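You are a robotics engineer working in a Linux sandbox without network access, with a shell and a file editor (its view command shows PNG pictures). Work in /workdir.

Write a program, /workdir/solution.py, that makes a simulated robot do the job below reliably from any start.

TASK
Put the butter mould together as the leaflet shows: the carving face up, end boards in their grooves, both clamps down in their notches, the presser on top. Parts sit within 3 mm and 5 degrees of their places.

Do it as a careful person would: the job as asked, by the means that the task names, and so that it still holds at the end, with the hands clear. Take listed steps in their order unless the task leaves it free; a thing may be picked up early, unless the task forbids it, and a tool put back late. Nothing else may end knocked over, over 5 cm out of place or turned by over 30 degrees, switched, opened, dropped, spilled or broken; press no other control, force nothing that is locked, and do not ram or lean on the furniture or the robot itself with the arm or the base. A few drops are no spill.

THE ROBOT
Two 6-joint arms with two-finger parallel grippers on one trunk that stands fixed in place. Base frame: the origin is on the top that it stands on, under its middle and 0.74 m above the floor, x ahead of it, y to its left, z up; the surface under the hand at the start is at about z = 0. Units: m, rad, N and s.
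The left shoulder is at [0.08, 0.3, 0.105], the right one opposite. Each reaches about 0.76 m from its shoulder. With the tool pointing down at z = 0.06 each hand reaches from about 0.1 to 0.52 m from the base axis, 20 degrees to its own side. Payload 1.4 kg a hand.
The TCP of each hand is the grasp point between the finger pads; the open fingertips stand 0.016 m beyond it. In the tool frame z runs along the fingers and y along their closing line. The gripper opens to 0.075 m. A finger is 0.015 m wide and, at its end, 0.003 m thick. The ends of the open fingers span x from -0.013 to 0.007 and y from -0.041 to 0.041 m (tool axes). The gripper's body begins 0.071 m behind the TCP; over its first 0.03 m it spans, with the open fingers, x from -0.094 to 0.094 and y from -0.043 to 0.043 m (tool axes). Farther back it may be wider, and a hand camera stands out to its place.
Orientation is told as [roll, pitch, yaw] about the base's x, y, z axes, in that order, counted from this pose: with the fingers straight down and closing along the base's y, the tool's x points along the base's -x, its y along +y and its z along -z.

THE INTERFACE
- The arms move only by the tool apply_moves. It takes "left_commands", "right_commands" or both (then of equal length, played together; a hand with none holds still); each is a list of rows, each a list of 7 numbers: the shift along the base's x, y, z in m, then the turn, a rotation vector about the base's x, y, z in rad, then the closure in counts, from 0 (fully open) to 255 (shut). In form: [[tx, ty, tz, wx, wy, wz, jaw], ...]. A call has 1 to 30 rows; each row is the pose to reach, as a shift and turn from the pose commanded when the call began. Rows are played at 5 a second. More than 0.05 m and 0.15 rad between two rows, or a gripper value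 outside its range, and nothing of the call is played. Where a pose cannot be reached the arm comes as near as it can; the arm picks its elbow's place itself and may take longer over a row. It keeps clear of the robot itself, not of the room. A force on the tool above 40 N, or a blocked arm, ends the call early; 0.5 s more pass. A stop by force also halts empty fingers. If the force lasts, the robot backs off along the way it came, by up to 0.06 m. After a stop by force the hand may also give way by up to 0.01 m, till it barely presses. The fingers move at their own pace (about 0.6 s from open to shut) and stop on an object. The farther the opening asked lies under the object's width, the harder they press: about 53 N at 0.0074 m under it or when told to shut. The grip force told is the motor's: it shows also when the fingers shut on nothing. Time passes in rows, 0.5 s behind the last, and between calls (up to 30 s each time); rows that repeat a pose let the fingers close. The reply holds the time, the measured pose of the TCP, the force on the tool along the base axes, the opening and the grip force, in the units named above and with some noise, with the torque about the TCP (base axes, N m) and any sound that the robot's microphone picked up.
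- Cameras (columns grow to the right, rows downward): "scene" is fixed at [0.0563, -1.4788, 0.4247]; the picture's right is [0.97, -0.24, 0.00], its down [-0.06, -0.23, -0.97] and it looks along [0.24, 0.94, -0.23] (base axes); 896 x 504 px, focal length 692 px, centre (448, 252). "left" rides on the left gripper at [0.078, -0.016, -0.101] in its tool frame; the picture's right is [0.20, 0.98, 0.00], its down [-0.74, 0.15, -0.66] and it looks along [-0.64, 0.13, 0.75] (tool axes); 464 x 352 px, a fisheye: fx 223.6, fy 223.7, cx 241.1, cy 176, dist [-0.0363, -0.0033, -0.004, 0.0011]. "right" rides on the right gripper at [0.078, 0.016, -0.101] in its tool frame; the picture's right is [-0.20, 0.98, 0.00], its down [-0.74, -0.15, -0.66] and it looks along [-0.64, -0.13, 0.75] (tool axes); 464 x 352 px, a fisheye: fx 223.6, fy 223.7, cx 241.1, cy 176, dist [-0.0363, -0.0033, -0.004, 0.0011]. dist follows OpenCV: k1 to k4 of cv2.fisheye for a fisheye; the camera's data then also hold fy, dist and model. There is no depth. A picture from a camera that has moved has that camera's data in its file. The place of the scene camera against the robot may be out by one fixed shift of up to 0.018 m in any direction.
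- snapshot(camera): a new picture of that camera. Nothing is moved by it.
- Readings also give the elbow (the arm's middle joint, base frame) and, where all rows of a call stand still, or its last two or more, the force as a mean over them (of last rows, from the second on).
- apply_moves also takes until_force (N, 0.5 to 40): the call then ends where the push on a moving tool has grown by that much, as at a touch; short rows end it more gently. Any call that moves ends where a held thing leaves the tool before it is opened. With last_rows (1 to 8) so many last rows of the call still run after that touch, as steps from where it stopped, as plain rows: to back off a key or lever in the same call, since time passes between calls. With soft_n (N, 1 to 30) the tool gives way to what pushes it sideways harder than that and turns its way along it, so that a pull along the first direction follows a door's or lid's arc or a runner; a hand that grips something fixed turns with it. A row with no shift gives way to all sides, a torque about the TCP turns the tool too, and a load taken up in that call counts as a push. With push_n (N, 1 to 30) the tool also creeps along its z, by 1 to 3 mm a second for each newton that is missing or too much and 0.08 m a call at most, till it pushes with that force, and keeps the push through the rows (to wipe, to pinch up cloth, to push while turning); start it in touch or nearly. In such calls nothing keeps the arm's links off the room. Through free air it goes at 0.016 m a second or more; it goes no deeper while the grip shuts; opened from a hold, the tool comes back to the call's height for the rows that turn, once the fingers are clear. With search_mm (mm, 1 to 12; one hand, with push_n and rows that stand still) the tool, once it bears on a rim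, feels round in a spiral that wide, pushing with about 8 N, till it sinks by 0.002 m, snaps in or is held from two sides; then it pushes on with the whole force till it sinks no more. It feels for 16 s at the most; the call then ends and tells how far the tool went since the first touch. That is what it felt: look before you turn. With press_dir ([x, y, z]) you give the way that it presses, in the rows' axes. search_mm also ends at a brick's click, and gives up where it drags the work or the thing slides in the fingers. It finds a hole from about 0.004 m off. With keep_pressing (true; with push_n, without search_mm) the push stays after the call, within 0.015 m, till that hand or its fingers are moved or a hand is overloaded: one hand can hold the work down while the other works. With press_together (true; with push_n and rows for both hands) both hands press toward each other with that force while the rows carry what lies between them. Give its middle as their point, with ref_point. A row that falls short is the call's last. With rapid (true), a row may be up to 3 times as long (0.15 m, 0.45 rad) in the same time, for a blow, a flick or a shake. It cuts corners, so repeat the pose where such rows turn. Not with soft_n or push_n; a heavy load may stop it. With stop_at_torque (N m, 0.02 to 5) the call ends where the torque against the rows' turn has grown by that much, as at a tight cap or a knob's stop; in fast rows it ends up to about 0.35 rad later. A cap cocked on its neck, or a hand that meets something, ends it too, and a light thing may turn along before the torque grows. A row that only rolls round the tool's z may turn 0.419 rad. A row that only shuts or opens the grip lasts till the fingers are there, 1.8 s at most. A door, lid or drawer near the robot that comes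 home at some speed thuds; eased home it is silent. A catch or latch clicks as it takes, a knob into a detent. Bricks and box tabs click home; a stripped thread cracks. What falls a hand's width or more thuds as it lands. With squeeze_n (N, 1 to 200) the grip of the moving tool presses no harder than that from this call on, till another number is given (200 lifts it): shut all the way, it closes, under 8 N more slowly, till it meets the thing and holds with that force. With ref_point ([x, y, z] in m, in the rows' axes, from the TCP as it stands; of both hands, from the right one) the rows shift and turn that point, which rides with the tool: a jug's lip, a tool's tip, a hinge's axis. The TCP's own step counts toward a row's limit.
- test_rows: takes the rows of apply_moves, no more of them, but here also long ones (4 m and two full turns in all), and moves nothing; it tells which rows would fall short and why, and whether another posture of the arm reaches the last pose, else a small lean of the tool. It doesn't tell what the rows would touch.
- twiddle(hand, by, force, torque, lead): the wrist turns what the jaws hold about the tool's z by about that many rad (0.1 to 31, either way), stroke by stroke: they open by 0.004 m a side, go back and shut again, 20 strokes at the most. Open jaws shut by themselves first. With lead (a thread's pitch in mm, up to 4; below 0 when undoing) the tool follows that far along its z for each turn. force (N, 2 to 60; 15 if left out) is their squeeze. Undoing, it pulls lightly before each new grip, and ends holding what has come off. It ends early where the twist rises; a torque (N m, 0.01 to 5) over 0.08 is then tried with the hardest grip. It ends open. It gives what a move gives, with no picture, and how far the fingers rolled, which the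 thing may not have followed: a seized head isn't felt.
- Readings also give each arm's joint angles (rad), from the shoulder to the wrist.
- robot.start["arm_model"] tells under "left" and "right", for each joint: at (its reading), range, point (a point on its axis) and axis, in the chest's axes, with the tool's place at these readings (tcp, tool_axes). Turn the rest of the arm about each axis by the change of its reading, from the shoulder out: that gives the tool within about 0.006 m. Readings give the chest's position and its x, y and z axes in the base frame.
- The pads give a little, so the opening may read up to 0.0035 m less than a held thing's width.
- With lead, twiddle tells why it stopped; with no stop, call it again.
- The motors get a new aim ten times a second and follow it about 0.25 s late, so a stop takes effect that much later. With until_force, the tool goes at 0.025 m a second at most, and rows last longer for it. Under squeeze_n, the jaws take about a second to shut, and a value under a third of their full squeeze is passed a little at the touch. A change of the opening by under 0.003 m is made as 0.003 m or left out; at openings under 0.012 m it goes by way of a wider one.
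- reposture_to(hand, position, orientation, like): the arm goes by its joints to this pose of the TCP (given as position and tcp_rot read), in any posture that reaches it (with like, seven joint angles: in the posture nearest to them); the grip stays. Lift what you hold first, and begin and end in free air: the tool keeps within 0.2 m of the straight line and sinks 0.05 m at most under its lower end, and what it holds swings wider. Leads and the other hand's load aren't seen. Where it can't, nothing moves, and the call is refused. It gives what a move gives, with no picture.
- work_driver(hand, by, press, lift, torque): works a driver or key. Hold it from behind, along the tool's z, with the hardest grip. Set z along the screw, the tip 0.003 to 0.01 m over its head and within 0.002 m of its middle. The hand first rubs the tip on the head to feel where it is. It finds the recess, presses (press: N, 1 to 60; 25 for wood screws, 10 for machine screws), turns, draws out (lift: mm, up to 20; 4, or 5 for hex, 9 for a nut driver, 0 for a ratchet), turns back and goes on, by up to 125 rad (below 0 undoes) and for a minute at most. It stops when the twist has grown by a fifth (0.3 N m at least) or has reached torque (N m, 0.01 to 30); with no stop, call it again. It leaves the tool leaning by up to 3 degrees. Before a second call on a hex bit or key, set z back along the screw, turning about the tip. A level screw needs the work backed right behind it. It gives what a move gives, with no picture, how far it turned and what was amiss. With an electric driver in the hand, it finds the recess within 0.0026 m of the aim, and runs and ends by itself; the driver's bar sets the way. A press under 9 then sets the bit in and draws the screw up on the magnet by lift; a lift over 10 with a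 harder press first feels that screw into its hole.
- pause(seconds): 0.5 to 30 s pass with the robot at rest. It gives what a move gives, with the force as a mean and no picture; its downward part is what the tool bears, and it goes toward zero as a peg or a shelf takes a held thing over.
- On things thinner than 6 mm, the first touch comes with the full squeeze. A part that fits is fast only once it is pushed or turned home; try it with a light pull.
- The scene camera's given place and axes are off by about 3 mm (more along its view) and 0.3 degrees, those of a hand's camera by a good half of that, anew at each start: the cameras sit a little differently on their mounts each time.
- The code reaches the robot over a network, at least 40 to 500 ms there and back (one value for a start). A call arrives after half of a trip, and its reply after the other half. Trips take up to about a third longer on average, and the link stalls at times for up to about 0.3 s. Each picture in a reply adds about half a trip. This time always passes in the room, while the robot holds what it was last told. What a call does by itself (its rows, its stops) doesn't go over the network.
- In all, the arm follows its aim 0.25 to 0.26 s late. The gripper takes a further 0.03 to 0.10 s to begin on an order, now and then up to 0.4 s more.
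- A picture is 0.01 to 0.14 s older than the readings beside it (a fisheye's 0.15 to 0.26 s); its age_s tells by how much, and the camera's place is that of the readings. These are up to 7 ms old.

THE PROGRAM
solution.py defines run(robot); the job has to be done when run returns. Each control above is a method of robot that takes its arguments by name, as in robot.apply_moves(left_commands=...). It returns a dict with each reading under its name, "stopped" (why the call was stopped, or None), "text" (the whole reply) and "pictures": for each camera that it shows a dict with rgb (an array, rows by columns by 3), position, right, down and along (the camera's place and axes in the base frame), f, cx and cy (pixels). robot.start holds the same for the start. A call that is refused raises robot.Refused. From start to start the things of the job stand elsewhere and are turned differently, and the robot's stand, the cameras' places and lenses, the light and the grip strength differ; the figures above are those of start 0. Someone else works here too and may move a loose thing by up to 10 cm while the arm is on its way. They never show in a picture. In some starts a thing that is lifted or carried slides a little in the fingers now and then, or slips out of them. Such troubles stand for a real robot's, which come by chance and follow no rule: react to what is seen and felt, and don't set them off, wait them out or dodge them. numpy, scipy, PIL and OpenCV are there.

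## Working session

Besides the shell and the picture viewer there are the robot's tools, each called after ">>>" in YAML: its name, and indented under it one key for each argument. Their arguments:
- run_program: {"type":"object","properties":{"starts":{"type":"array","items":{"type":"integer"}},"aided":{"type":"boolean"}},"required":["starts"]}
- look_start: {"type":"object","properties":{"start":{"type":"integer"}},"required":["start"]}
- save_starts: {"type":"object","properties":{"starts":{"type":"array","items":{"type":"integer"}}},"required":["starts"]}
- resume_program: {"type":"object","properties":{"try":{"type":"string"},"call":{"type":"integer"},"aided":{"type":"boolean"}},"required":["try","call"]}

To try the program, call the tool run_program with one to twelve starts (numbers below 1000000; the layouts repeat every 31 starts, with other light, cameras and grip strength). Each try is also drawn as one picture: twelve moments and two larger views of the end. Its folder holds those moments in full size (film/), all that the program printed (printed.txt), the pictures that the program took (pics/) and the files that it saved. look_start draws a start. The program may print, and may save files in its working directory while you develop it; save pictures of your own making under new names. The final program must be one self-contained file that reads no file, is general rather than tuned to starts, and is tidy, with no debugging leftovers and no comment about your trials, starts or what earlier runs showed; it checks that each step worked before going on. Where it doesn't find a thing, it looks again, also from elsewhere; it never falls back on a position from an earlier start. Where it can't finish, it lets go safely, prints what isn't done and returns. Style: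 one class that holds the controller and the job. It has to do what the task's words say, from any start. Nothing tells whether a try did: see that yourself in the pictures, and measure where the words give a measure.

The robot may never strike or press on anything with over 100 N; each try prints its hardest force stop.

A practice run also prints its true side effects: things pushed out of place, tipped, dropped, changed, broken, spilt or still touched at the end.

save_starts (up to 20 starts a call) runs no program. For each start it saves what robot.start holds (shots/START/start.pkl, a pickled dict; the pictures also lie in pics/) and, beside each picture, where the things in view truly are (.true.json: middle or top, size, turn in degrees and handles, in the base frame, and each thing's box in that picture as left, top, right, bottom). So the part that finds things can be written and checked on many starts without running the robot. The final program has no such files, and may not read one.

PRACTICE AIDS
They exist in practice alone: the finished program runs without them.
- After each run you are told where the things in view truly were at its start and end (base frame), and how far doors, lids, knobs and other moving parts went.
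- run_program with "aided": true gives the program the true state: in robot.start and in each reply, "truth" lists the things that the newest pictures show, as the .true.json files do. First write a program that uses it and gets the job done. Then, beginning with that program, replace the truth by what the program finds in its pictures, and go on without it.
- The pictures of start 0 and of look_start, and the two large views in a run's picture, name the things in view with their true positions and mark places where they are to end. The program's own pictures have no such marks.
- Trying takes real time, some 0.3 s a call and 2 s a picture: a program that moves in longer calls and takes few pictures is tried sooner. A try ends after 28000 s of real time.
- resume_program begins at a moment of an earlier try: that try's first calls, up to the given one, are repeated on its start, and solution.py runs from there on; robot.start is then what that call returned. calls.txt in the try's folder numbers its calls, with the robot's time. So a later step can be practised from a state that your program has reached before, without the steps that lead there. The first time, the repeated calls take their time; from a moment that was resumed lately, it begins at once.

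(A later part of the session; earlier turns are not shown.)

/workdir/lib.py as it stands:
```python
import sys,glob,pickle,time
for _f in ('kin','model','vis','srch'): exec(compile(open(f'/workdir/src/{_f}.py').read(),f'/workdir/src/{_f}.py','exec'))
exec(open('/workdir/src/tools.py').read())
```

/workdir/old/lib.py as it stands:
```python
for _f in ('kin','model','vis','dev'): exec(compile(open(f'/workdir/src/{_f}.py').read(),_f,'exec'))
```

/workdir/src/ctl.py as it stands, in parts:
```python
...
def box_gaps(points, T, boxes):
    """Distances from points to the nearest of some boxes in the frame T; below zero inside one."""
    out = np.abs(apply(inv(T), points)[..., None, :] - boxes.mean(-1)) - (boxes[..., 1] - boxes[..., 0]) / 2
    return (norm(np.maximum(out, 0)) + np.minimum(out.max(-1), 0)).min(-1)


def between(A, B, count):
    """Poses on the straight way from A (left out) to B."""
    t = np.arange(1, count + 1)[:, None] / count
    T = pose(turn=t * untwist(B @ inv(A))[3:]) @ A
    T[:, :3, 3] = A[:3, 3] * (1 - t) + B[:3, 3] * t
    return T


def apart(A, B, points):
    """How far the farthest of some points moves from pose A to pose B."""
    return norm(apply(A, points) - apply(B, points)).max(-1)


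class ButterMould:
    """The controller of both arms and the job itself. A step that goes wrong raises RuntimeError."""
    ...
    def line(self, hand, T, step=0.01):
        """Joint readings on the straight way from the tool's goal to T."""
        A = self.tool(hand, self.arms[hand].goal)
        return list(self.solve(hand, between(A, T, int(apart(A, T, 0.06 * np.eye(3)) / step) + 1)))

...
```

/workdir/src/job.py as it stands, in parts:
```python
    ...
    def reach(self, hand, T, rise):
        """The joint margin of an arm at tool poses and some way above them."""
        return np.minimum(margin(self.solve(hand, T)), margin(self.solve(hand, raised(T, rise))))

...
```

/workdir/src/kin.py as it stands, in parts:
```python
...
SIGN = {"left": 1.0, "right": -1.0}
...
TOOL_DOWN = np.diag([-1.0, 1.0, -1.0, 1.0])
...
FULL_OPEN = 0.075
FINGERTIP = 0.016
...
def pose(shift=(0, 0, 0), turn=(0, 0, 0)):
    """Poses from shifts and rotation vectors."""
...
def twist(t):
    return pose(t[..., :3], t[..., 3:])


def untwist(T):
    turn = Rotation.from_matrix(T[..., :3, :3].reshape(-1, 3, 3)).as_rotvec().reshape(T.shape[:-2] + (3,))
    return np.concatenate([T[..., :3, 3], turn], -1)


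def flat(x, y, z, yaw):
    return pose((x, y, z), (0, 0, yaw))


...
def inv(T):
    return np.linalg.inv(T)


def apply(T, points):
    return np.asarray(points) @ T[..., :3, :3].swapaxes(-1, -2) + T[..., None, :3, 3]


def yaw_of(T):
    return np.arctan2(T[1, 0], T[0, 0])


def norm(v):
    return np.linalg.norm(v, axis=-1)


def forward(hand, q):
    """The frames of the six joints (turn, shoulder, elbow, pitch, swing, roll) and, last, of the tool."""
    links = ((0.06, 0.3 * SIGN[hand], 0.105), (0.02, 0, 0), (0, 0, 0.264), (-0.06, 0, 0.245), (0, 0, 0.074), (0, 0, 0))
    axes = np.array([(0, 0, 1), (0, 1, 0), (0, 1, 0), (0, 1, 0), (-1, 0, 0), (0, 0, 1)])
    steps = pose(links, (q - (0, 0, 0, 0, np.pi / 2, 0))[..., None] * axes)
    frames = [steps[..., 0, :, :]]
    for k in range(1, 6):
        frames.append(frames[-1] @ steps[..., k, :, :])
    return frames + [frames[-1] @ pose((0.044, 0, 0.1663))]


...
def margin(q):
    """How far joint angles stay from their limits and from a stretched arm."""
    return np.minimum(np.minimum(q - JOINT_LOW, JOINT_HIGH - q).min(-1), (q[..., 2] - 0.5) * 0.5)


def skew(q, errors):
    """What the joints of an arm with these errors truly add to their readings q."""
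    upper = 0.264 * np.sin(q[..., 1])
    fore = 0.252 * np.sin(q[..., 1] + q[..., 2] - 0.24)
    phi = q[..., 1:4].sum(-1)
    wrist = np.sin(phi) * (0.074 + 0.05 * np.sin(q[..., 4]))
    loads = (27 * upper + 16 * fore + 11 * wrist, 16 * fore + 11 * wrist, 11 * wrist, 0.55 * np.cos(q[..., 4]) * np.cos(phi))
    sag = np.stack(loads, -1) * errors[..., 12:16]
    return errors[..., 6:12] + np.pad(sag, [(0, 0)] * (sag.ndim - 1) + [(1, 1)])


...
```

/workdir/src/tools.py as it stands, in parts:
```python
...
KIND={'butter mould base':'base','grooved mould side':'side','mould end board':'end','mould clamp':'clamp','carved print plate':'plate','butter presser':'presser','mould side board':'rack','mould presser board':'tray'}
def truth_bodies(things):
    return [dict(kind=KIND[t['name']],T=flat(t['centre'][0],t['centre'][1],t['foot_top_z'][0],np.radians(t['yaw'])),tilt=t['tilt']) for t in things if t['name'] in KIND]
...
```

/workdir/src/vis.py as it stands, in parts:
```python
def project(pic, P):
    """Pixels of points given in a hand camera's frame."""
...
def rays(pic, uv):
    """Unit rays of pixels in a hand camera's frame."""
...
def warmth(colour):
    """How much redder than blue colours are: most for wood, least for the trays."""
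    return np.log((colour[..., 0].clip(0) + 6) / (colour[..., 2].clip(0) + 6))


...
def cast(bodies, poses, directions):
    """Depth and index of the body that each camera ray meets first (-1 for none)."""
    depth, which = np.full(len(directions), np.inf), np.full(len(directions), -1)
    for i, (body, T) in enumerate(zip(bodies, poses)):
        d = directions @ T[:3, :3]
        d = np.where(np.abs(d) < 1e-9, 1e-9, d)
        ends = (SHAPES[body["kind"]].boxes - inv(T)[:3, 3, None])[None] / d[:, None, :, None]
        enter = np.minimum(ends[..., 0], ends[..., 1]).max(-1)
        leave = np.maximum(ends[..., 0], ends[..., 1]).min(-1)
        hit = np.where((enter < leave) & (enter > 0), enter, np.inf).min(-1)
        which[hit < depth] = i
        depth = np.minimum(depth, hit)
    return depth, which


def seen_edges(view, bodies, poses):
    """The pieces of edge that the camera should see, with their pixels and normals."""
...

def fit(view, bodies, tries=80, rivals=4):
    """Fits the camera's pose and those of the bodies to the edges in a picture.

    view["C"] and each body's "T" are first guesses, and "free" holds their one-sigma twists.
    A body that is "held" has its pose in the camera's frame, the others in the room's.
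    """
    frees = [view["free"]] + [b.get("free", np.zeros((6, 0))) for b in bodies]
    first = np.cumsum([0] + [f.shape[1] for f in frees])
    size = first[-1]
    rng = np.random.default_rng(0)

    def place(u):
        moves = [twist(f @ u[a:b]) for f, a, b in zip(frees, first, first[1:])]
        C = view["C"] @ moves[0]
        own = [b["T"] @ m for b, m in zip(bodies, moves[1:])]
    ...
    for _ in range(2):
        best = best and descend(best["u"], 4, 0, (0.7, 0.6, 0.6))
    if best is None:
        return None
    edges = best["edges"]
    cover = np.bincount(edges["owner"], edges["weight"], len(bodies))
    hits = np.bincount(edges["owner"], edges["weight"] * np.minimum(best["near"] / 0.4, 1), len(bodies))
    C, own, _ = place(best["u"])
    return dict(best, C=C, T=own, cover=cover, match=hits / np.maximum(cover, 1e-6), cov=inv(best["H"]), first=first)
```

View /workdir/start0/pics/000_scene.png

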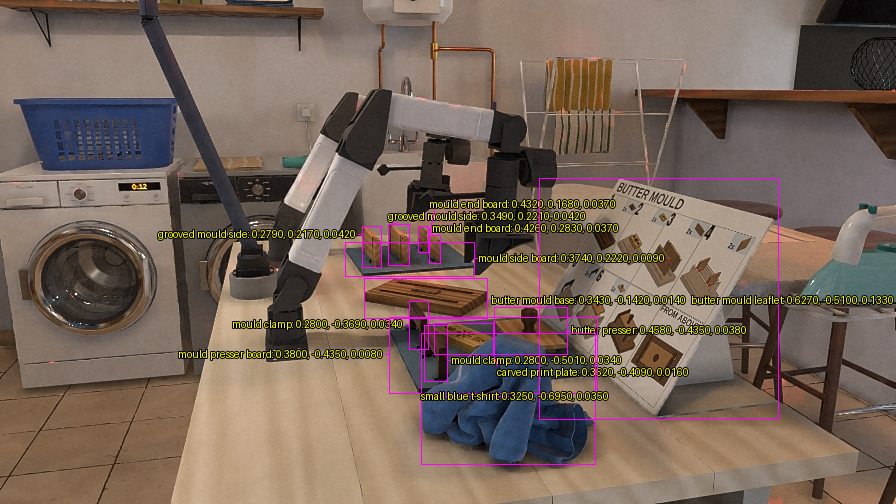

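View /workdir/v/a.png

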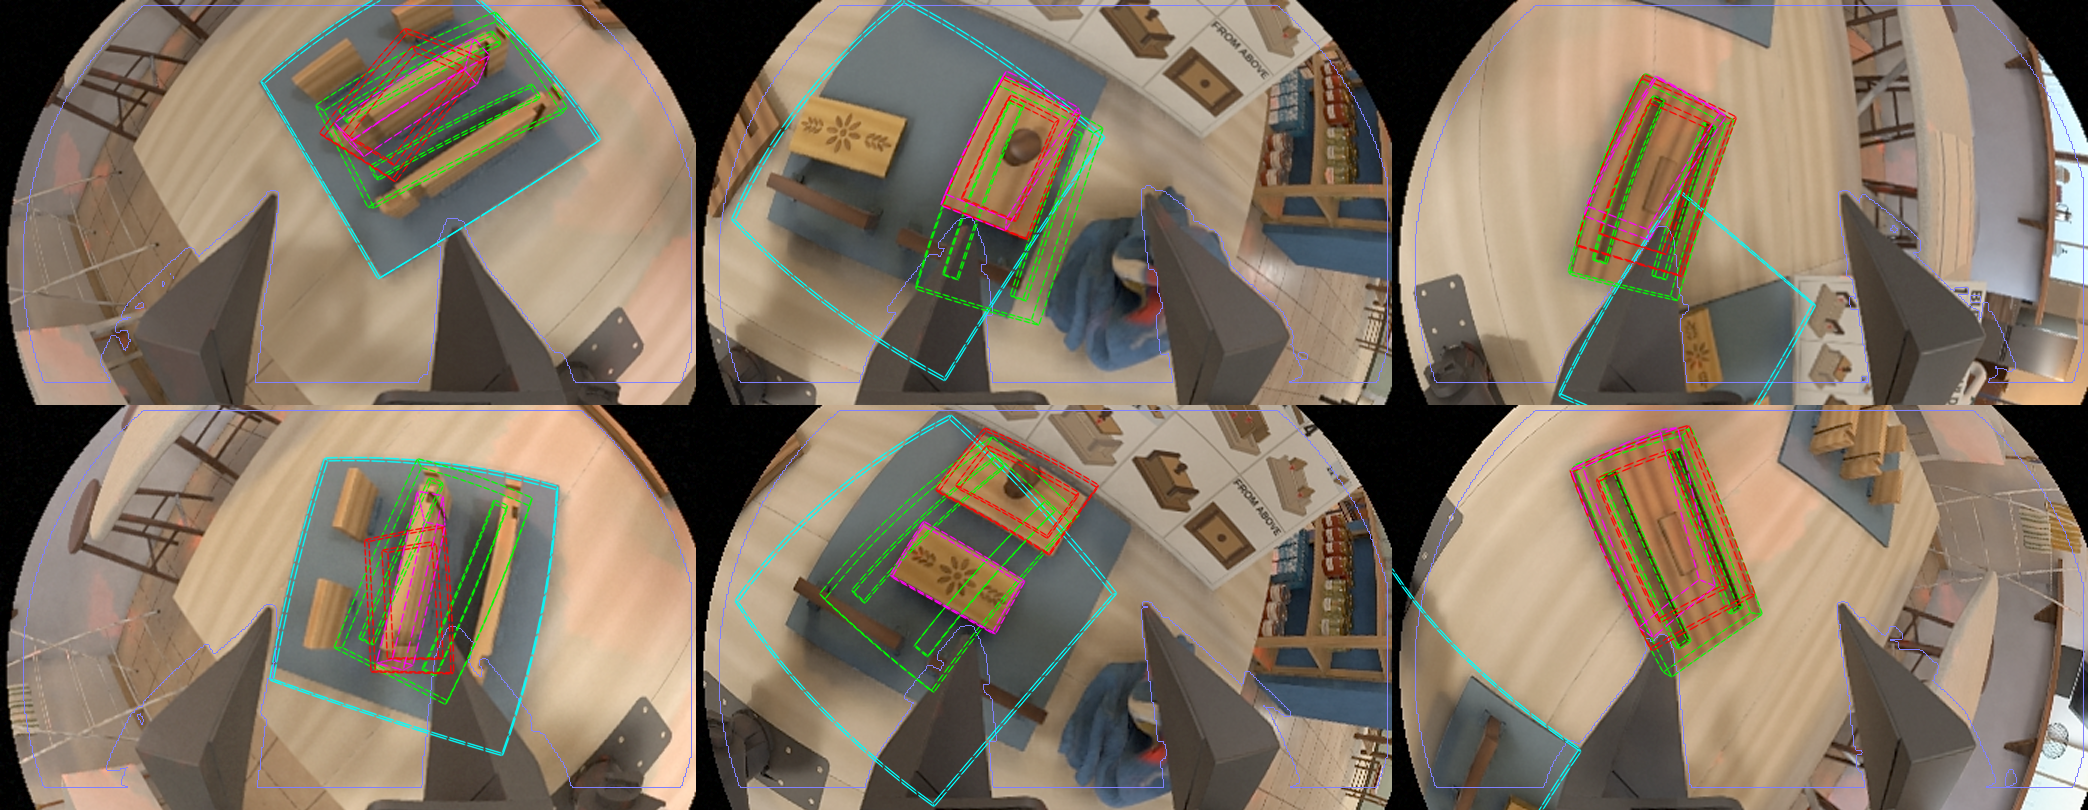

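```bash
cd /workdir && cat > t6.py <<'E'
exec(open('lib.py').read())
rows=[]
for n in range(31):
    seen={}
    for c in ('scene','left','right'):
        for t in json.load(open(f'shots/{n}/pics/000_{c}.true.json'))['things']:
            seen[(t['name'],tuple(t['centre']))]=t
    B=truth_bodies(seen.values()); g=lambda k:[b for b in B if b['kind']==k]
    f=lambda b:'%4.0f %4.0f %4.0f'%(b['T'][0,3]*1e3,b['T'][1,3]*1e3,np.degrees(yaw_of(b['T'])))
    s=f'{n:2d} '
    for k in('rack','base','tray'): s+=k[0]+':'+(f(g(k)[0]) if g(k) else '      none    ')+' | '
    for k in('plate','presser'):
        if g(k) and g('tray'): b=dict(T=inv(g('tray')[0]['T'])@g(k)[0]['T']); s+=k[:2]+':'+f(b)+' t%2d'%g(k)[0]['tilt']+' | '
    s+=' '.join(t['name'][-14:]+str([round(x,2) for x in t['centre'][:2]]) for t in seen.values() if t['name'] not in KIND and 'leaflet' not in t['name'])
    print(s)
E
python3 t6.py
```

```text
 0 r: 374  222  -87 | b: 343 -142  -41 | t: 380 -435  -90 | pl: -26  -28   26 t 0 | pr:   0   78    0 t 0 | l blue t-shirt[0.33, -0.69]
 1 r: 395  205 -101 | b: 320 -152   64 | t: 380 -435  -90 | pl: -79  -39 -175 t 0 | pr:  76    2  -89 t 0 | l blue t-shirt[0.33, -0.69]
 2 r: 358  279  -64 | b: 271  -89  -21 | t: 330 -435  -90 | pl:   0  -25    0 t 0 | pr:   0   78    0 t 0 | l blue t-shirt[0.28, -0.69]
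 3 r: 349  250  -85 | b: 304 -128 -131 | t: 330 -485  -90 | pl:  49  -24 -160 t 0 | pr:-149   64   97 t12 | 
 4 r: 408  524  -86 | b: 321  279    4 | t: 380 -135  -90 | pl: 115  -10  -93 t 0 | pr: -73   46  -12 t 0 | l blue t-shirt[0.33, -0.4]  vinegar cruet[0.37, -0.29]
 5 r: 366  250  -69 | b: 253  -99  156 | t: 330 -385  -90 | pl:  44  -28  -21 t 0 | pr:   0   78    0 t 0 | l blue t-shirt[0.28, -0.65]
 6 r: 296  260  -82 | b: 186 -106  130 | t: 280 -435  -90 | pl:-117   36 -100 t 0 | pr:  76   28   92 t 0 | linen napkin[0.83, -0.21] l blue t-shirt[0.23, -0.69]
 7 r: 320  244  -78 | b: 248  -98  159 | t: 280 -485  -90 | pl:-141   33  163 t 7 | pr:   0   78    0 t 0 | linen napkin[0.83, -0.26]
 8 r: 388  250  -81 | b: 240  -55  174 | t: 380 -335  -90 | pl:  89  -46 -179 t 0 | pr:   0   78    0 t 0 | l blue t-shirt[0.33, -0.59]
 9 r: 410  583  -78 | b: 306  240   70 | t: 380 -135  -90 | pl:   0  -25    0 t 0 | pr:   0   78    0 t 0 | l blue t-shirt[0.33, -0.4]
10 r: 365  543  -94 | b: 247  219   28 | t: 330 -185  -90 | pl:-134   -8  110 t 0 | pr:   0   78    0 t 0 | l blue t-shirt[0.28, -0.45]
11 r: 307  284  -65 | b: 252  -78  162 | t: 280 -435  -90 | pl:  73   36 -142 t 0 | pr:-142   -2  -59 t 9 | linen napkin[0.83, -0.21] l blue t-shirt[0.23, -0.69]
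12 r: 404  247  -92 | b: 300 -163  -97 | t: 380 -435  -90 | pl:  -0  -25    0 t 0 | pr:   0   78    0 t 0 | l blue t-shirt[0.33, -0.69]
13 r: 341  282  -72 | b: 178  -96   61 | t: 330 -435  -90 | pl: -41  -26  158 t 0 | pr:   0   78    0 t 0 | l blue t-shirt[0.28, -0.69]
14 r: 398  249 -103 | b: 306 -131   79 | t: 380 -435  -90 | pl: -84  -14 -105 t 0 | pr:  78   81  174 t 0 | l blue t-shirt[0.33, -0.69]
15 r: 411  499  -91 | b: 308  221  -25 | t: 377 -239  -91 | pl:-119   -4  -96 t 0 | pr:  33   43 -122 t 0 | l blue t-shirt[0.33, -0.49]
16 r: 352  237  -92 | b: 290 -111  -21 | t: 330 -485  -90 | pl:-140    9  -42 t 7 | pr:   0   78    0 t 0 | 
17 r: 378  220 -119 | b: 308 -151  -33 | t: 380 -435  -90 | pl:  -0  -25    0 t 0 | pr:  66   73  165 t 0 | l blue t-shirt[0.33, -0.69]
18 r: 416  242 -110 | b: 304 -138 -128 | t: 380 -435  -90 | pl:  74  -18 -177 t 0 | pr:   0   78    0 t 0 | l blue t-shirt[0.33, -0.69]
19 r: 279  265  -89 | b: 194  -79  -42 | t: 280 -435  -90 | pl:-148  -27 -147 t 6 | pr: -13   87 -175 t 0 | linen napkin[0.83, -0.21] l blue t-shirt[0.23, -0.69]
20 r: 398  492 -104 | b: 351  195  -14 | t: 380 -135  -90 | pl:   0  -25    0 t 0 | pr:   0   78    0 t 0 | l blue t-shirt[0.33, -0.4]  vinegar cruet[0.37, -0.29]
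21 r: 401  245  -85 | b: 329 -117   57 | t: 380 -435  -90 | pl:-139   81   96 t14 | pr:   0   78    0 t 0 | l blue t-shirt[0.33, -0.69]
22 r: 307  210  -93 | b: 238 -189   59 | t: 280 -485  -90 | pl:   0  -25    0 t 0 | pr:   0   78    0 t 0 | l blue t-shirt[0.23, -0.74]
23 r: 393  250 -118 | b: 308 -140  115 | t: 380 -435  -90 | pl:  -5  -12  173 t 0 | pr:   0   78    0 t 0 | l blue t-shirt[0.33, -0.69]
24 r: 404  272  -61 | b: 307  -82  171 | t: 380 -335  -90 | pl: -77  -33 -153 t 0 | pr:  66   48   -4 t 0 | l blue t-shirt[0.33, -0.59]
25 r: 388  312  -93 | b: 294  -72  180 | t: 380 -335  -90 | pl:  -0  -25    0 t 0 | pr:   0   78    0 t 0 | l blue t-shirt[0.33, -0.59]
26 r: 423  491  -92 | b: 314  218   -5 | t: 380 -135  -90 | pl: -71   54   73 t 0 | pr:  80   71  168 t 0 | l blue t-shirt[0.33, -0.4]
27 r: 317  216 -112 | b: 252  -84 -170 | t: 280 -435  -90 | pl: -69  -31  -11 t 0 | pr:   0   78    0 t 0 | linen napkin[0.83, -0.21] l blue t-shirt[0.23, -0.69]
28 r: 347  212  -94 | b: 274  -84  156 | t: 330 -485  -90 | pl:  92  -11  175 t 0 | pr:   0   78    0 t 0 | 
29 r: 394  567 -107 | b: 349  251 -121 | t: 380 -135  -90 | pl: -76  -30  174 t 0 | pr: -62   74 -166 t 0 | l blue t-shirt[0.33, -0.4]
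30 r: 402  599  -81 | b: 296  294 -103 | t: 380 -135  -90 | pl:  69  -25  -20 t 0 | pr:   0   78    0 t 0 | l blue t-shirt[0.33, -0.4]  vinegar cruet[0.37, -0.29]
```

```bash
cd /workdir && python3 - <<'E'
import re
s=open('src/kin.py').read()
s=s.replace('''def forward(hand, q):''','''def between(A, B, count):
    """Poses on the straight way from A (left out) to B."""
    t = np.arange(1, count + 1)[:, None] / count
    T = pose(turn=t * untwist(B @ inv(A))[3:]) @ A
    T[:, :3, 3] = A[:3, 3] * (1 - t) + B[:3, 3] * t
    return T


def apart(A, B, points):
    """How far the farthest of some points moves from pose A to pose B."""
    return norm(apply(A, points) - apply(B, points)).max(-1)


def forward(hand, q):''')
s=s.replace('''def skew(q, errors):''','''def strain(q):
    """The cost of joint angles: it grows near their limits, and steeply beyond them."""
    return np.maximum(0.25 - margin(q), 0) + 10 * np.maximum(0.03 - margin(q), 0)


def skew(q, errors):''')
s=s.replace('''def flat(x, y, z, yaw):
    return pose((x, y, z), (0, 0, yaw))''','''def flat(x, y, z, yaw):
    return pose(np.stack(np.broadcast_arrays(x, y, z), -1), np.multiply.outer(yaw, (0, 0, 1)))''')
open('src/kin.py','w').write(s)
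E
cat > src/model.py <<'E'


def box_gaps(points, T, boxes):
    """Distances from points to the nearest of some boxes in the frame T; below zero inside one."""
    out = np.abs(apply(inv(T), points)[..., None, :] - boxes.mean(-1)) - (boxes[..., 1] - boxes[..., 0]) / 2
    return (norm(np.maximum(out, 0)) + np.minimum(out.max(-1), 0)).min(-1)


def first_hit(origins, directions, boxes):
    """How far rays go till they meet one of some boxes."""
    directions = np.where(np.abs(directions) < 1e-9, 1e-9, directions)
    ends = (boxes - origins[..., None, :, None]) / directions[..., None, :, None]
    enter = np.minimum(ends[..., 0], ends[..., 1]).max(-1)
    leave = np.maximum(ends[..., 0], ends[..., 1]).min(-1)
    return np.where((enter < leave) & (enter > 0), enter, np.inf).min(-1)


def cramp(room):
    """The cost of a clearance: it grows below 4 mm, and steeply where things would overlap."""
    return 10 * np.maximum(0.004 - room, 0) + 200 * np.maximum(-0.002 - room, 0)


def hand_balls(hand, width):
    """Centres and radii of balls that cover a gripper, in its tool frame: points on the fingers, then the body."""
    ribs = (((6, 0, 16), (6, 0, -65)), ((6, 3, 16), (6, 27, -65)), ((-9, 1.5, 16), (-55, 3, -42)), ((-2, 3, 16), (-25, 14, -55)))
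    finger = np.concatenate([np.linspace((*a, 0), (*b, 0), 8) for a, b in ribs])
    body = [(x, y, -92, 26) for x in (-68, -20) for y in (-22, 22)]
    body += [(30, 0, -100, 25), (72, -16 * SIGN[hand], -108, 30), (-44, 0, -130, 48), (-44, 0, -180, 48)]
    balls = np.concatenate([finger, finger * (1, -1, 1, 1), body]) / 1000
    opens = np.repeat([(0, 0.5, 0), (0, -0.5, 0), (0, 0, 0)], (len(finger), len(finger), len(body)), 0)
    return balls[:, :3] + np.multiply.outer(width, opens), balls[:, 3]


def pieces(edges, size):
    """The middles and half spans (m) of pieces of about a size into which edges (mm) are cut."""
    mid, half = [], []
    for p, q in edges:
        length = norm(q - p)
        n = max(1, round(length / size))
        for i in range(n):
            mid.append(p + (q - p) * (i + 0.5) / n)
            half.append((q - p) / length * max(length / n / 2 - 1.2, 0.6))
    return np.array(mid) / 1000, np.array(half) / 1000


def solid(blocks, cuts=(), tone=1.0, plain=(), piece=9.0):
    """A shape made of blocks less cuts (x0, x1, y0, y1, z0, z1 in mm): its boxes, its edges and points in and on it.

    Plain blocks take room but show no edges to fit; the tone is 1 for wood and -1 for the grey boards.
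    """
    blocks = np.array(blocks, float).reshape(-1, 3, 2)
    cuts = np.array(cuts, float).reshape(-1, 3, 2)
    grid = [np.unique(np.concatenate([blocks, cuts])[:, a]) for a in range(3)]
    cells = np.stack(np.meshgrid(*[(g[1:] + g[:-1]) / 2 for g in grid], indexing="ij"), -1)

    def inside(bs):
        return ((cells[..., None, :] > bs[:, :, 0]) & (cells[..., None, :] < bs[:, :, 1])).all(-1).any(-1)

    full = inside(blocks) & ~inside(cuts)
    boxes, left = list(np.array(plain, float).reshape(-1, 3, 2)), full.copy()
    while left.any():
        span = [[i, i + 1] for i in np.argwhere(left)[0]]
        for a, (end, step) in product(range(3), ((1, 1), (0, -1))):
            while 0 <= span[a][end] + step <= full.shape[a]:
                span[a][end] += step
                if not full[tuple(slice(*s) for s in span)].all():
                    span[a][end] -= step
                    break
        left[tuple(slice(*s) for s in span)] = False
        boxes.append(np.array([grid[a][span[a]] for a in range(3)]))
    edges = []
    for a in range(3):
        b, c = [k for k in range(3) if k != a]
        f = np.pad(full, 1).transpose(a, b, c).astype(int)
        sharp = (f[:, 1:, 1:] + f[:, :-1, 1:] + f[:, 1:, :-1] + f[:, :-1, :-1]) % 2
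        for j, k in np.argwhere(sharp.any(0)):
            for i0, i1 in np.flatnonzero(np.diff(sharp[:, j, k])).reshape(-1, 2):
                e = np.zeros((2, 3))
                e[:, a], e[:, b], e[:, c] = grid[a][[i0, i1]], grid[b][j], grid[c][k]
                edges.append(e)
    boxes, low, high = np.array(boxes) / 1000, blocks[..., 0].min(0) / 1000, blocks[..., 1].max(0) / 1000
    mid, half = pieces(edges, piece)
    core = np.random.default_rng(0).uniform(low + 0.002, high - 0.002, (200, 3))
    skin = np.concatenate([np.array(edges).reshape(-1, 3) / 1000, mid])
    skin = skin[np.unique(np.round(skin / 0.012 + 0.01), axis=0, return_index=True)[1]]
    long_mid, long_half = pieces([e for e in edges if norm(e[1] - e[0]) > 25], 160 * (high - low).max())
    eyes = (low + high) / 2 + 0.3 * SPHERE[:, None]
    return SimpleNamespace(
        boxes=boxes, tone=tone, middle=(low + high) / 2, size=high - low, corners=np.array(list(product(*zip(low, high)))),
        skin=skin, core=core[box_gaps(core, np.eye(4), boxes) < 0][:24], mid=mid, half=half,
        long_mid=long_mid, long_half=long_half, shown=first_hit(eyes, long_mid - eyes, boxes) > 0.998)


def centred(lx, ly, z0, z1, x=0.0, y=0.0):
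    return (x - lx / 2, x + lx / 2, y - ly / 2, y + ly / 2, z0, z1)


HALF_TURN = flat(0, 0, 0, np.pi)
CUBE = pose(turn=Rotation.create_group("O").as_rotvec())
SPHERE = Rotation.create_group("I").apply((0.28, 0.16, 0.947))
SHAPES = dict(
    base=solid([centred(220, 124, 1, 22)], [centred(181.2, 14, 12, 22, y=y) for y in (34.6, -34.6)], plain=[centred(60, 20, 22, 28)]),
    plate=solid([centred(109, 55, 0, 16)]),
    side=solid([centred(180, 13, 0, 68)],
               [centred(11, 10, 0, 68, x, 6.5) for x in (60.1, -60.1)] + [centred(13, 13, 60, 68, x) for x in (78.2, -78.2)]),
    end=solid([centred(65, 10, 0, 58)]),
    clamp=solid([centred(105, 12, 0, 52)], [centred(83.4, 12, 0, 31.5)]),
    presser=solid([centred(108, 53, 0, 20), centred(132, 82, 12, 20)], plain=[centred(24, 24, 20, 60)]),
    rack=solid([centred(270, 280, 0, 8)], tone=-1.0, piece=20.0,
               plain=[centred(104, 24, 8, 17, y=y) for y in (-95, -25)] + [centred(44, 21, 8, 17, x, 55) for x in (-58, 58)]),
    tray=solid([centred(270, 280, 0, 8)], tone=-1.0, piece=20.0, plain=[centred(14, 23, 8, 15, x, -100) for x in (-113, -19, 19, 113)]))

# The things that lie flat on the table and serve to calibrate the arms, each with the parts that stand in its holders.
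LANDMARKS = dict(
    rack=[("side", flat(0, y, 0.008, np.pi)) for y in (-0.095, -0.025)] + [("end", flat(x, 0.055, 0.008, 0)) for x in (0.058, -0.058)],
    tray=[("clamp", flat(x, -0.1, 0.008, 0)) for x in (0.066, -0.066)],
    base=[])
# The leaflet's steps: each part and its seats in the base's frame, each seat with the ways round that the part may sit.
STEPS = dict(
    plate=[flat(0, 0, 0.022, np.radians([0, 180]))],
    side=[flat(0, -0.0346, 0.012, np.radians([0])), flat(0, 0.0346, 0.012, np.radians([180]))],
    end=[flat(x, 0, 0.022, np.radians([90, -90])) for x in (0.0601, -0.0601)],
    clamp=[flat(x, 0, 0.042, np.radians([90, -90])) for x in (0.0782, -0.0782)],
    presser=[flat(0, 0, 0.068, np.radians([0, 180]))])
# Per part: the block that is pinched (mm) and how deep the fingertips go on it, how much wider than it the fingers come
# and leave, and the heights over its seat at which it has to find an opening.
PARTS = dict(
    base=SimpleNamespace(pinch=centred(60, 55.2, 12, 22), depth=0.008, come=0.011, leave=0.010, entries=()),
    plate=SimpleNamespace(pinch=centred(109, 55, 0, 16), depth=0.030, come=0.014, leave=0.014, entries=(0.007,)),
    side=SimpleNamespace(pinch=centred(180, 13, 0, 68), depth=0.036, come=0.023, leave=0.017, entries=(0.010,)),
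    end=SimpleNamespace(pinch=centred(65, 10, 0, 58), depth=0.034, come=0.024, leave=0.018, entries=(0.058,)),
    clamp=SimpleNamespace(pinch=centred(105, 12, 30.5, 52), depth=0.020, come=0.022, leave=0.007, entries=(0.038, 0.008)),
    presser=SimpleNamespace(pinch=centred(0, 27, 20, 60), depth=0.026, come=0.028, leave=0.028, entries=(0.012,)))
# Where a part is offered to an opening, try after try: shifts along and across it.
OFFERS = ((0, 0), (0, 0), (0.002, 0), (-0.002, 0), (0, 0.0015), (0, -0.0015), (0.004, 0), (-0.004, 0))

# Boxes to keep clear of: the table, the robot's trunk and its arms' feet; in the tray's frame, the leaflet behind it and
# the cloth at its side; and, as long as the tray is not found, the far half of the table.
FIXTURES = np.array([(-1000, 2000, -2000, 2000, -100, 0), (-100, 55, -60, 60, 0, 600), (10, 110, 250, 350, 0, 150),
                     (10, 110, -350, -250, 0, 150)]).reshape(-1, 3, 2) / 1000
BESIDE_TRAY = np.array([(-150, 300, 148 + 25 * k, 400, 0, 45 * (k + 1)) for k in range(6)]
                       + [(165 + 25 * k, 400, -190, 80, 0, 42 * (k + 1)) for k in range(3)]).reshape(-1, 3, 2) / 1000
FAR_HALF = np.array([(430 + 25 * k, 1000, -1000, 1000, 0, 45 * (k + 1)) for k in range(6)]).reshape(-1, 3, 2) / 1000
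# The places that the cameras look at, one after the other, to cover the table within reach.
OUTLOOKS = ((0.33, 0.22), (0.33, -0.44), (0.28, -0.13), (0.35, 0.55))

# How far a thing may be from where it is believed to be: one-sigma shifts, and turns in degrees, in its own frame
# or, if it is held, in the tool's.
LOOSE = ((0.005, 0.005, 0.004), (3, 3, 3))
FLAT = ((0.004, 0.004, 0), (0, 0, 2))
IN_HOLDER = ((0.0015, 0.0005, 0.0002), (1, 0.2, 0.5))
IN_SEAT = ((0.0005, 0.0005, 0.0003), (0.8, 0.2, 0.3))
AT_REST = ((0.001, 0.001, 0.001), (1, 1, 0.5))
IN_HAND = ((0.0007, 0.0012, 0.0007), (0.5, 0.5, 0.5))
SLID = ((0.004, 0.001, 0.007), (0.5, 4, 0.5))


def grips_on(kind):
    """All ways to pinch a part, in its own frame.

    Each has the tool's pose, the way along which the hand comes, its depth, width and opening, a cost, and whether it
    holds the part from the top, as the seat needs it.
    """
    part, shape = PARTS[kind], SHAPES[kind]
    box = np.reshape(part.pinch, (3, 2)) / 1000
    yaws = dict(base=(0, 180), presser=range(0, 360, 30)).get(kind)
    found = []
    for turn in CUBE if yaws is None else flat(0, 0, 0, np.radians(yaws)):
        length, width, height = np.diff(box)[:, 0] @ np.abs((turn if yaws is None else np.eye(4))[:3, :3])
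        if width > FULL_OPEN - 0.005:
            continue
        top = yaws is not None or (turn[2, 2] > 0.9 and abs(turn[1, 1]) > 0.9)
        openings = np.unique(np.minimum(width + np.array([part.come, 0.008]), FULL_OPEN))
        for shift, tilt, opening in product(np.unique(np.arange(-2, 3) * 0.14 * length), np.radians(np.arange(-30, 41, 5)), openings):
            depth = min(part.depth, height - 0.0015 - 0.008 * abs(tilt))
            tool = pose(box.mean(1)) @ turn @ pose((shift, 0, height / 2 - depth), (0, -tilt, 0)) @ TOOL_DOWN @ pose((0, 0, -FINGERTIP))
            cost = 0.15 * abs(tilt) + 2.5 * abs(shift) + 20 * max(0.011 - opening + width, 0)
            found.append((tool, turn[:3, 2], depth, width, opening, cost, top))
    fields = [("tool", float, (4, 4)), ("way", float, 3)] + [(name, float) for name in ("depth", "width", "opening", "cost")] + [("top", bool)]
    grips = np.rec.array(found, dtype=fields)
    pads = apply(grips.tool, np.multiply.outer(grips.width / 2 - 0.002, [(0, 1, 0), (0, -1, 0)]) + (0, 0, FINGERTIP - 0.004))
    centres, radii = hand_balls("left", 0)
    free = (box_gaps(apply(grips.tool, centres[radii > 0]), np.eye(4), shape.boxes) - radii[radii > 0]).min(1) > 0.005
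    return grips[free & (box_gaps(pads, np.eye(4), shape.boxes).max(1) < 0.002)]


def way_in(grips):
    """Tool poses in a part's frame at some grips, halfway to them and well before them."""
    return pose(np.multiply.outer((0, 0.5, 1), grips.way * (grips.depth + 0.015)[..., None])) @ grips.tool


GRIPS = {kind: grips_on(kind) for kind in PARTS}
E
python3 - <<'E'
s=open('/workdir/src/vis.py').read()
s=s.replace('''        d = directions @ T[:3, :3]
        d = np.where(np.abs(d) < 1e-9, 1e-9, d)
        ends = (SHAPES[body["kind"]].boxes - inv(T)[:3, 3, None])[None] / d[:, None, :, None]
        enter = np.minimum(ends[..., 0], ends[..., 1]).max(-1)
        leave = np.maximum(ends[..., 0], ends[..., 1]).min(-1)
        hit = np.where((enter < leave) & (enter > 0), enter, np.inf).min(-1)
''','''        hit = first_hit(inv(T)[:3, 3], directions @ T[:3, :3], SHAPES[body["kind"]].boxes)
''')
s=s.replace('''def fit(view, bodies, tries=80, rivals=4):
    """Fits the camera's pose and those of the bodies to the edges in a picture.

    view["C"] and each body's "T" are first guesses, and "free" holds their one-sigma twists.
    A body that is "held" has its pose in the camera's frame, the others in the room's.
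    """
    frees = [view["free"]] + [b.get("free", np.zeros((6, 0))) for b in bodies]''','''def fit(view, bodies, free=np.zeros((6, 0)), tries=80, rivals=4):
    """Fits the camera's pose and those of the bodies to the edges in a picture.

    view["C"] and each body's "T" are first guesses; free and each body's "free" hold their one-sigma twists.
    A body that is "held" has its pose in the camera's frame, the others in the room's; one that "hides" is not fitted.
    """
    frees = [free] + [b.get("free", np.zeros((6, 0))) for b in bodies]''')
s=s.replace('''cov=inv(best["H"]), first=first)''','''cov=inv(best["H"]))''')
open('/workdir/src/vis.py','w').write(s)
E
cat > src/srch.py <<'E'


def clues(view, bodies):
    """What a picture shows beyond some known bodies: maps of wood, of grey board, and of edges by their direction."""
    pic, mask, C = view["pic"], view["mask"] > 0, view["C"]
    h, w = mask.shape
    directions = rays(pic, np.stack(np.meshgrid(np.arange(0.5, w, 2), np.arange(0.5, h, 2)), -1))
    poses = [b["T"] if b.get("held") else inv(C) @ b["T"] for b in bodies]
    tones = np.array([SHAPES[b["kind"]].tone for b in bodies] + [0.0])
    known = tones[cast(bodies, poses, directions.reshape(-1, 3))[1]].reshape(directions.shape[:2])
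    down = directions @ C[:3, :3].T
    ground = C[:2, 3] - down[..., :2] * C[2, 3] / np.minimum(down[..., 2:], -1e-3)
    known, ground = known.repeat(2, 0).repeat(2, 1), ground.repeat(2, 0).repeat(2, 1)
    table = mask & (np.abs(ground - (0.3, 0)) < (0.33, 0.8)).all(-1)
    smooth = cv2.GaussianBlur(view["image"], (0, 0), 0.8)
    warm, light = warmth(smooth), np.log(smooth.sum(-1) + 10)
    bare = table & (light > np.percentile(light[table], 60))
    warm, light = warm - np.median(warm[bare]), light - np.median(light[bare])
    wood = np.clip((warm - 0.25 + np.clip(-0.4 * light - 0.3, 0, 0.25)) / 0.1, -1, 1)
    board = np.where(wood > 0, 0, np.clip((-warm - 0.15) / 0.1, -1, 1))
    fresh = np.ones((h, w), np.float32)
    if bodies:
        lines = seen_edges(view, [dict(b, hides=False) for b in bodies], poses)["uv"]
        cv2.polylines(fresh, np.round(lines[:, 2:3] + 1.4 * (lines[:, ::4] - lines[:, 2:3])).astype(np.int32), False, 0.3, 3)
    slope = np.stack(np.gradient(smooth, axis=(1, 0)), -1) / (norm(smooth) + 40)[..., None, None]
    edges = []
    for angle in np.arange(8) * np.pi / 8:
        along = np.array([np.cos(angle), np.sin(angle)])
        stroke = cv2.line(np.zeros((7, 7), np.float32), *(np.round(3 + s * along).astype(int).tolist() for s in (-3, 3)), 1)
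        step = norm(cv2.filter2D(slope @ (along[::-1] * (1, -1)), -1, stroke / stroke.sum()))
        step = np.maximum(step - 1.5 * cv2.filter2D(norm(slope @ along), -1, stroke / stroke.sum()), 0)
        ridge = step > 0.6 * cv2.dilate(step, np.ones((5, 5), np.uint8))
        edges.append((fresh * ridge * step ** 2 / (step ** 2 + 0.012 ** 2)).astype(np.float32))
    blurred = [[(cv2.GaussianBlur(cv2.dilate(e, np.ones((k, k), np.uint8)), (0, 0), 0.5 * k) - 0.35) * mask for e in edges] for k in (5, 3, 1)]
    colour = {1.0: np.where(known > 0, np.minimum(wood, 0.05), wood) * mask, -1.0: np.where(known < 0, -1, board) * mask}
    return dict(edges=np.array(blurred), colour=colour, ground=ground, table=table)


def tint(view, clue, shape, T):
    """How much of a shape's own colour shows at points within it, for poses T in the camera's frame: from -1 to 1."""
    u, v = np.round(project(view["pic"], apply(T, shape.core))).astype(int).clip(0, np.array(view["mask"].shape[::-1]) - 1).T
    return clue["colour"][shape.tone][v, u]


def likeness(view, clue, shape, T, level):
    """How well a shape at poses T in the camera's frame fits the clues, in pixels of edge."""
    pic = view["pic"]
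    eye = -(T[:, None, :3, 3] @ T[:, :3, :3])[:, 0] - shape.middle
    area = np.abs(eye) @ (shape.size.prod() / shape.size) * pic["f"] ** 2 / norm(eye) ** 3
    which, piece = np.nonzero(shape.shown[(eye @ SPHERE.T).argmax(1)])
    uv = project(pic, apply(T, shape.long_mid)[which, piece])
    run = project(pic, apply(T, shape.long_mid + shape.long_half)[which, piece]) - uv
    u, v = np.round(uv).astype(int).clip(0, np.array(view["mask"].shape[::-1]) - 1).T
    direction = np.round(np.arctan2(run[:, 1], run[:, 0]) * 8 / np.pi).astype(int) % 8
    lines = np.bincount(which, 2 * norm(run) * clue["edges"][level, direction, v, u], len(T))
    return lines + np.sqrt(area) * 6 * np.minimum(tint(view, clue, shape, T), 0.2).mean(0)


def search(view, clue, kind, spot, rng, count=40000):
    """The likeliest poses of a thing near a spot, the best first; a part may lie on any of its faces, or lean."""
    shape, C, loose = SHAPES[kind], view["C"], kind not in LANDMARKS
    near = clue["table"] & (norm(clue["ground"] - spot) < 0.3) & (clue["colour"][shape.tone] > -0.5)
    if not near.any():
        return []
    v, u = np.nonzero(near)
    chance = np.maximum(clue["colour"][shape.tone][near], 0.15)
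    down = rays(view["pic"], np.c_[u, v][rng.choice(len(u), count, p=chance / chance.sum())]) @ C[:3, :3].T
    T = flat(0, 0, 0, rng.uniform(0, 2 * np.pi, count))
    support = np.zeros(count)
    if loose:
        support = rng.choice((0, 0.008, 0.022, 0.04, 0.08), count, p=(0.3, 0.35, 0.2, 0.1, 0.05))
        lean = rng.uniform(-0.8, 0.8, count) * (rng.random(count) < 0.4)
        chance = np.abs(CUBE[:, 2, :3]) @ (1 / shape.size) * np.where(CUBE[:, 2, 2] > 0.5, 2, 1)
        T = T @ pose(turn=lean[:, None] * np.eye(3)[rng.integers(2, size=count)]) @ CUBE[rng.choice(len(CUBE), count, p=chance / chance.sum())]
    height = support + np.abs(T[:, 2, :3]) @ shape.size / 2
    T[:, :3, 3] = C[:3, 3] + down * ((height - C[2, 3]) / down[:, 2])[:, None]
    T, origin = inv(C) @ T, pose(-shape.middle)
    score = np.concatenate([likeness(view, clue, shape, some @ origin, 0) for some in np.array_split(T, 10)])
    sway = (0.003, 0.003, 0.003, 0.04, 0.04, 0.04) if loose else (0.004, 0.004, 0.002, 0.012, 0.012, 0.03)
    for keep, level, size in ((400, 0, 2.0), (300, 0, 1.4), (200, 1, 1.0), (150, 1, 0.7), (100, 2, 0.5), (100, 2, 0.35), (100, 2, 0.25)):
        steps = size * rng.normal(size=(keep, 30, 6)) * sway * (rng.random((keep, 30, 6)) < 0.6)
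        steps[:, 0] = 0
        tried = T[np.argsort(-score)[:keep], None] @ twist(steps)
        rise = C[2] @ tried
        low = rise[..., 3] - np.abs(rise[..., :3]) @ shape.size / 2
        score = likeness(view, clue, shape, tried.reshape(-1, 4, 4) @ origin, level).reshape(keep, -1)
        score -= 5000 * np.maximum(np.maximum(-low - 0.015, low - (0.095 if loose else 0.015)), 0)
        T, score = tried[np.arange(keep), score.argmax(1)], score.max(1)
    found, corners = [], shape.corners - shape.middle
    for i in np.argsort(-score):
        distinct = all(norm(apply(T[i], corners)[:, None] - apply(F, corners)).min(1).max() > 0.012 for F in found)
        if score[i] > max(20, 0.6 * score.max()) and distinct:
            found.append(T[i])
    found = [C @ F for F in found[:4]]
    if not loose:
        found = [flat(*(F[:3, 3] + (F - C)[:3, 3] * (shape.middle[2] - F[2, 3]) / (F - C)[2, 3]), yaw_of(F)) for F in found]
    return [F @ origin for F in found]
E
python3 -c "
exec(open('lib.py').read())
for k,g in GRIPS.items(): print(k,len(g),g.top.sum())
for k,s in SHAPES.items(): print(k,len(s.long_mid),s.shown.mean().round(2),len(s.skin))
print(norm(SPHERE).round(3)[:3], np.degrees(np.arccos(np.sort(SPHERE@SPHERE[0])[-6:].clip(-1,1))))
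"
```

```text
base 300 300
plate 2400 300
side 1108 276
end 3600 300
clamp 2396 300
presser 360 360
base 80 0.48 252
plate 36 0.71 56
side 43 0.57 125
end 48 0.72 22
clamp 42 0.7 60
presser 72 0.53 120
rack 48 0.62 120
tray 48 0.63 120
[1. 1. 1.] [34.36 31.11 31.11 17.51 17.51  0.  ]
```

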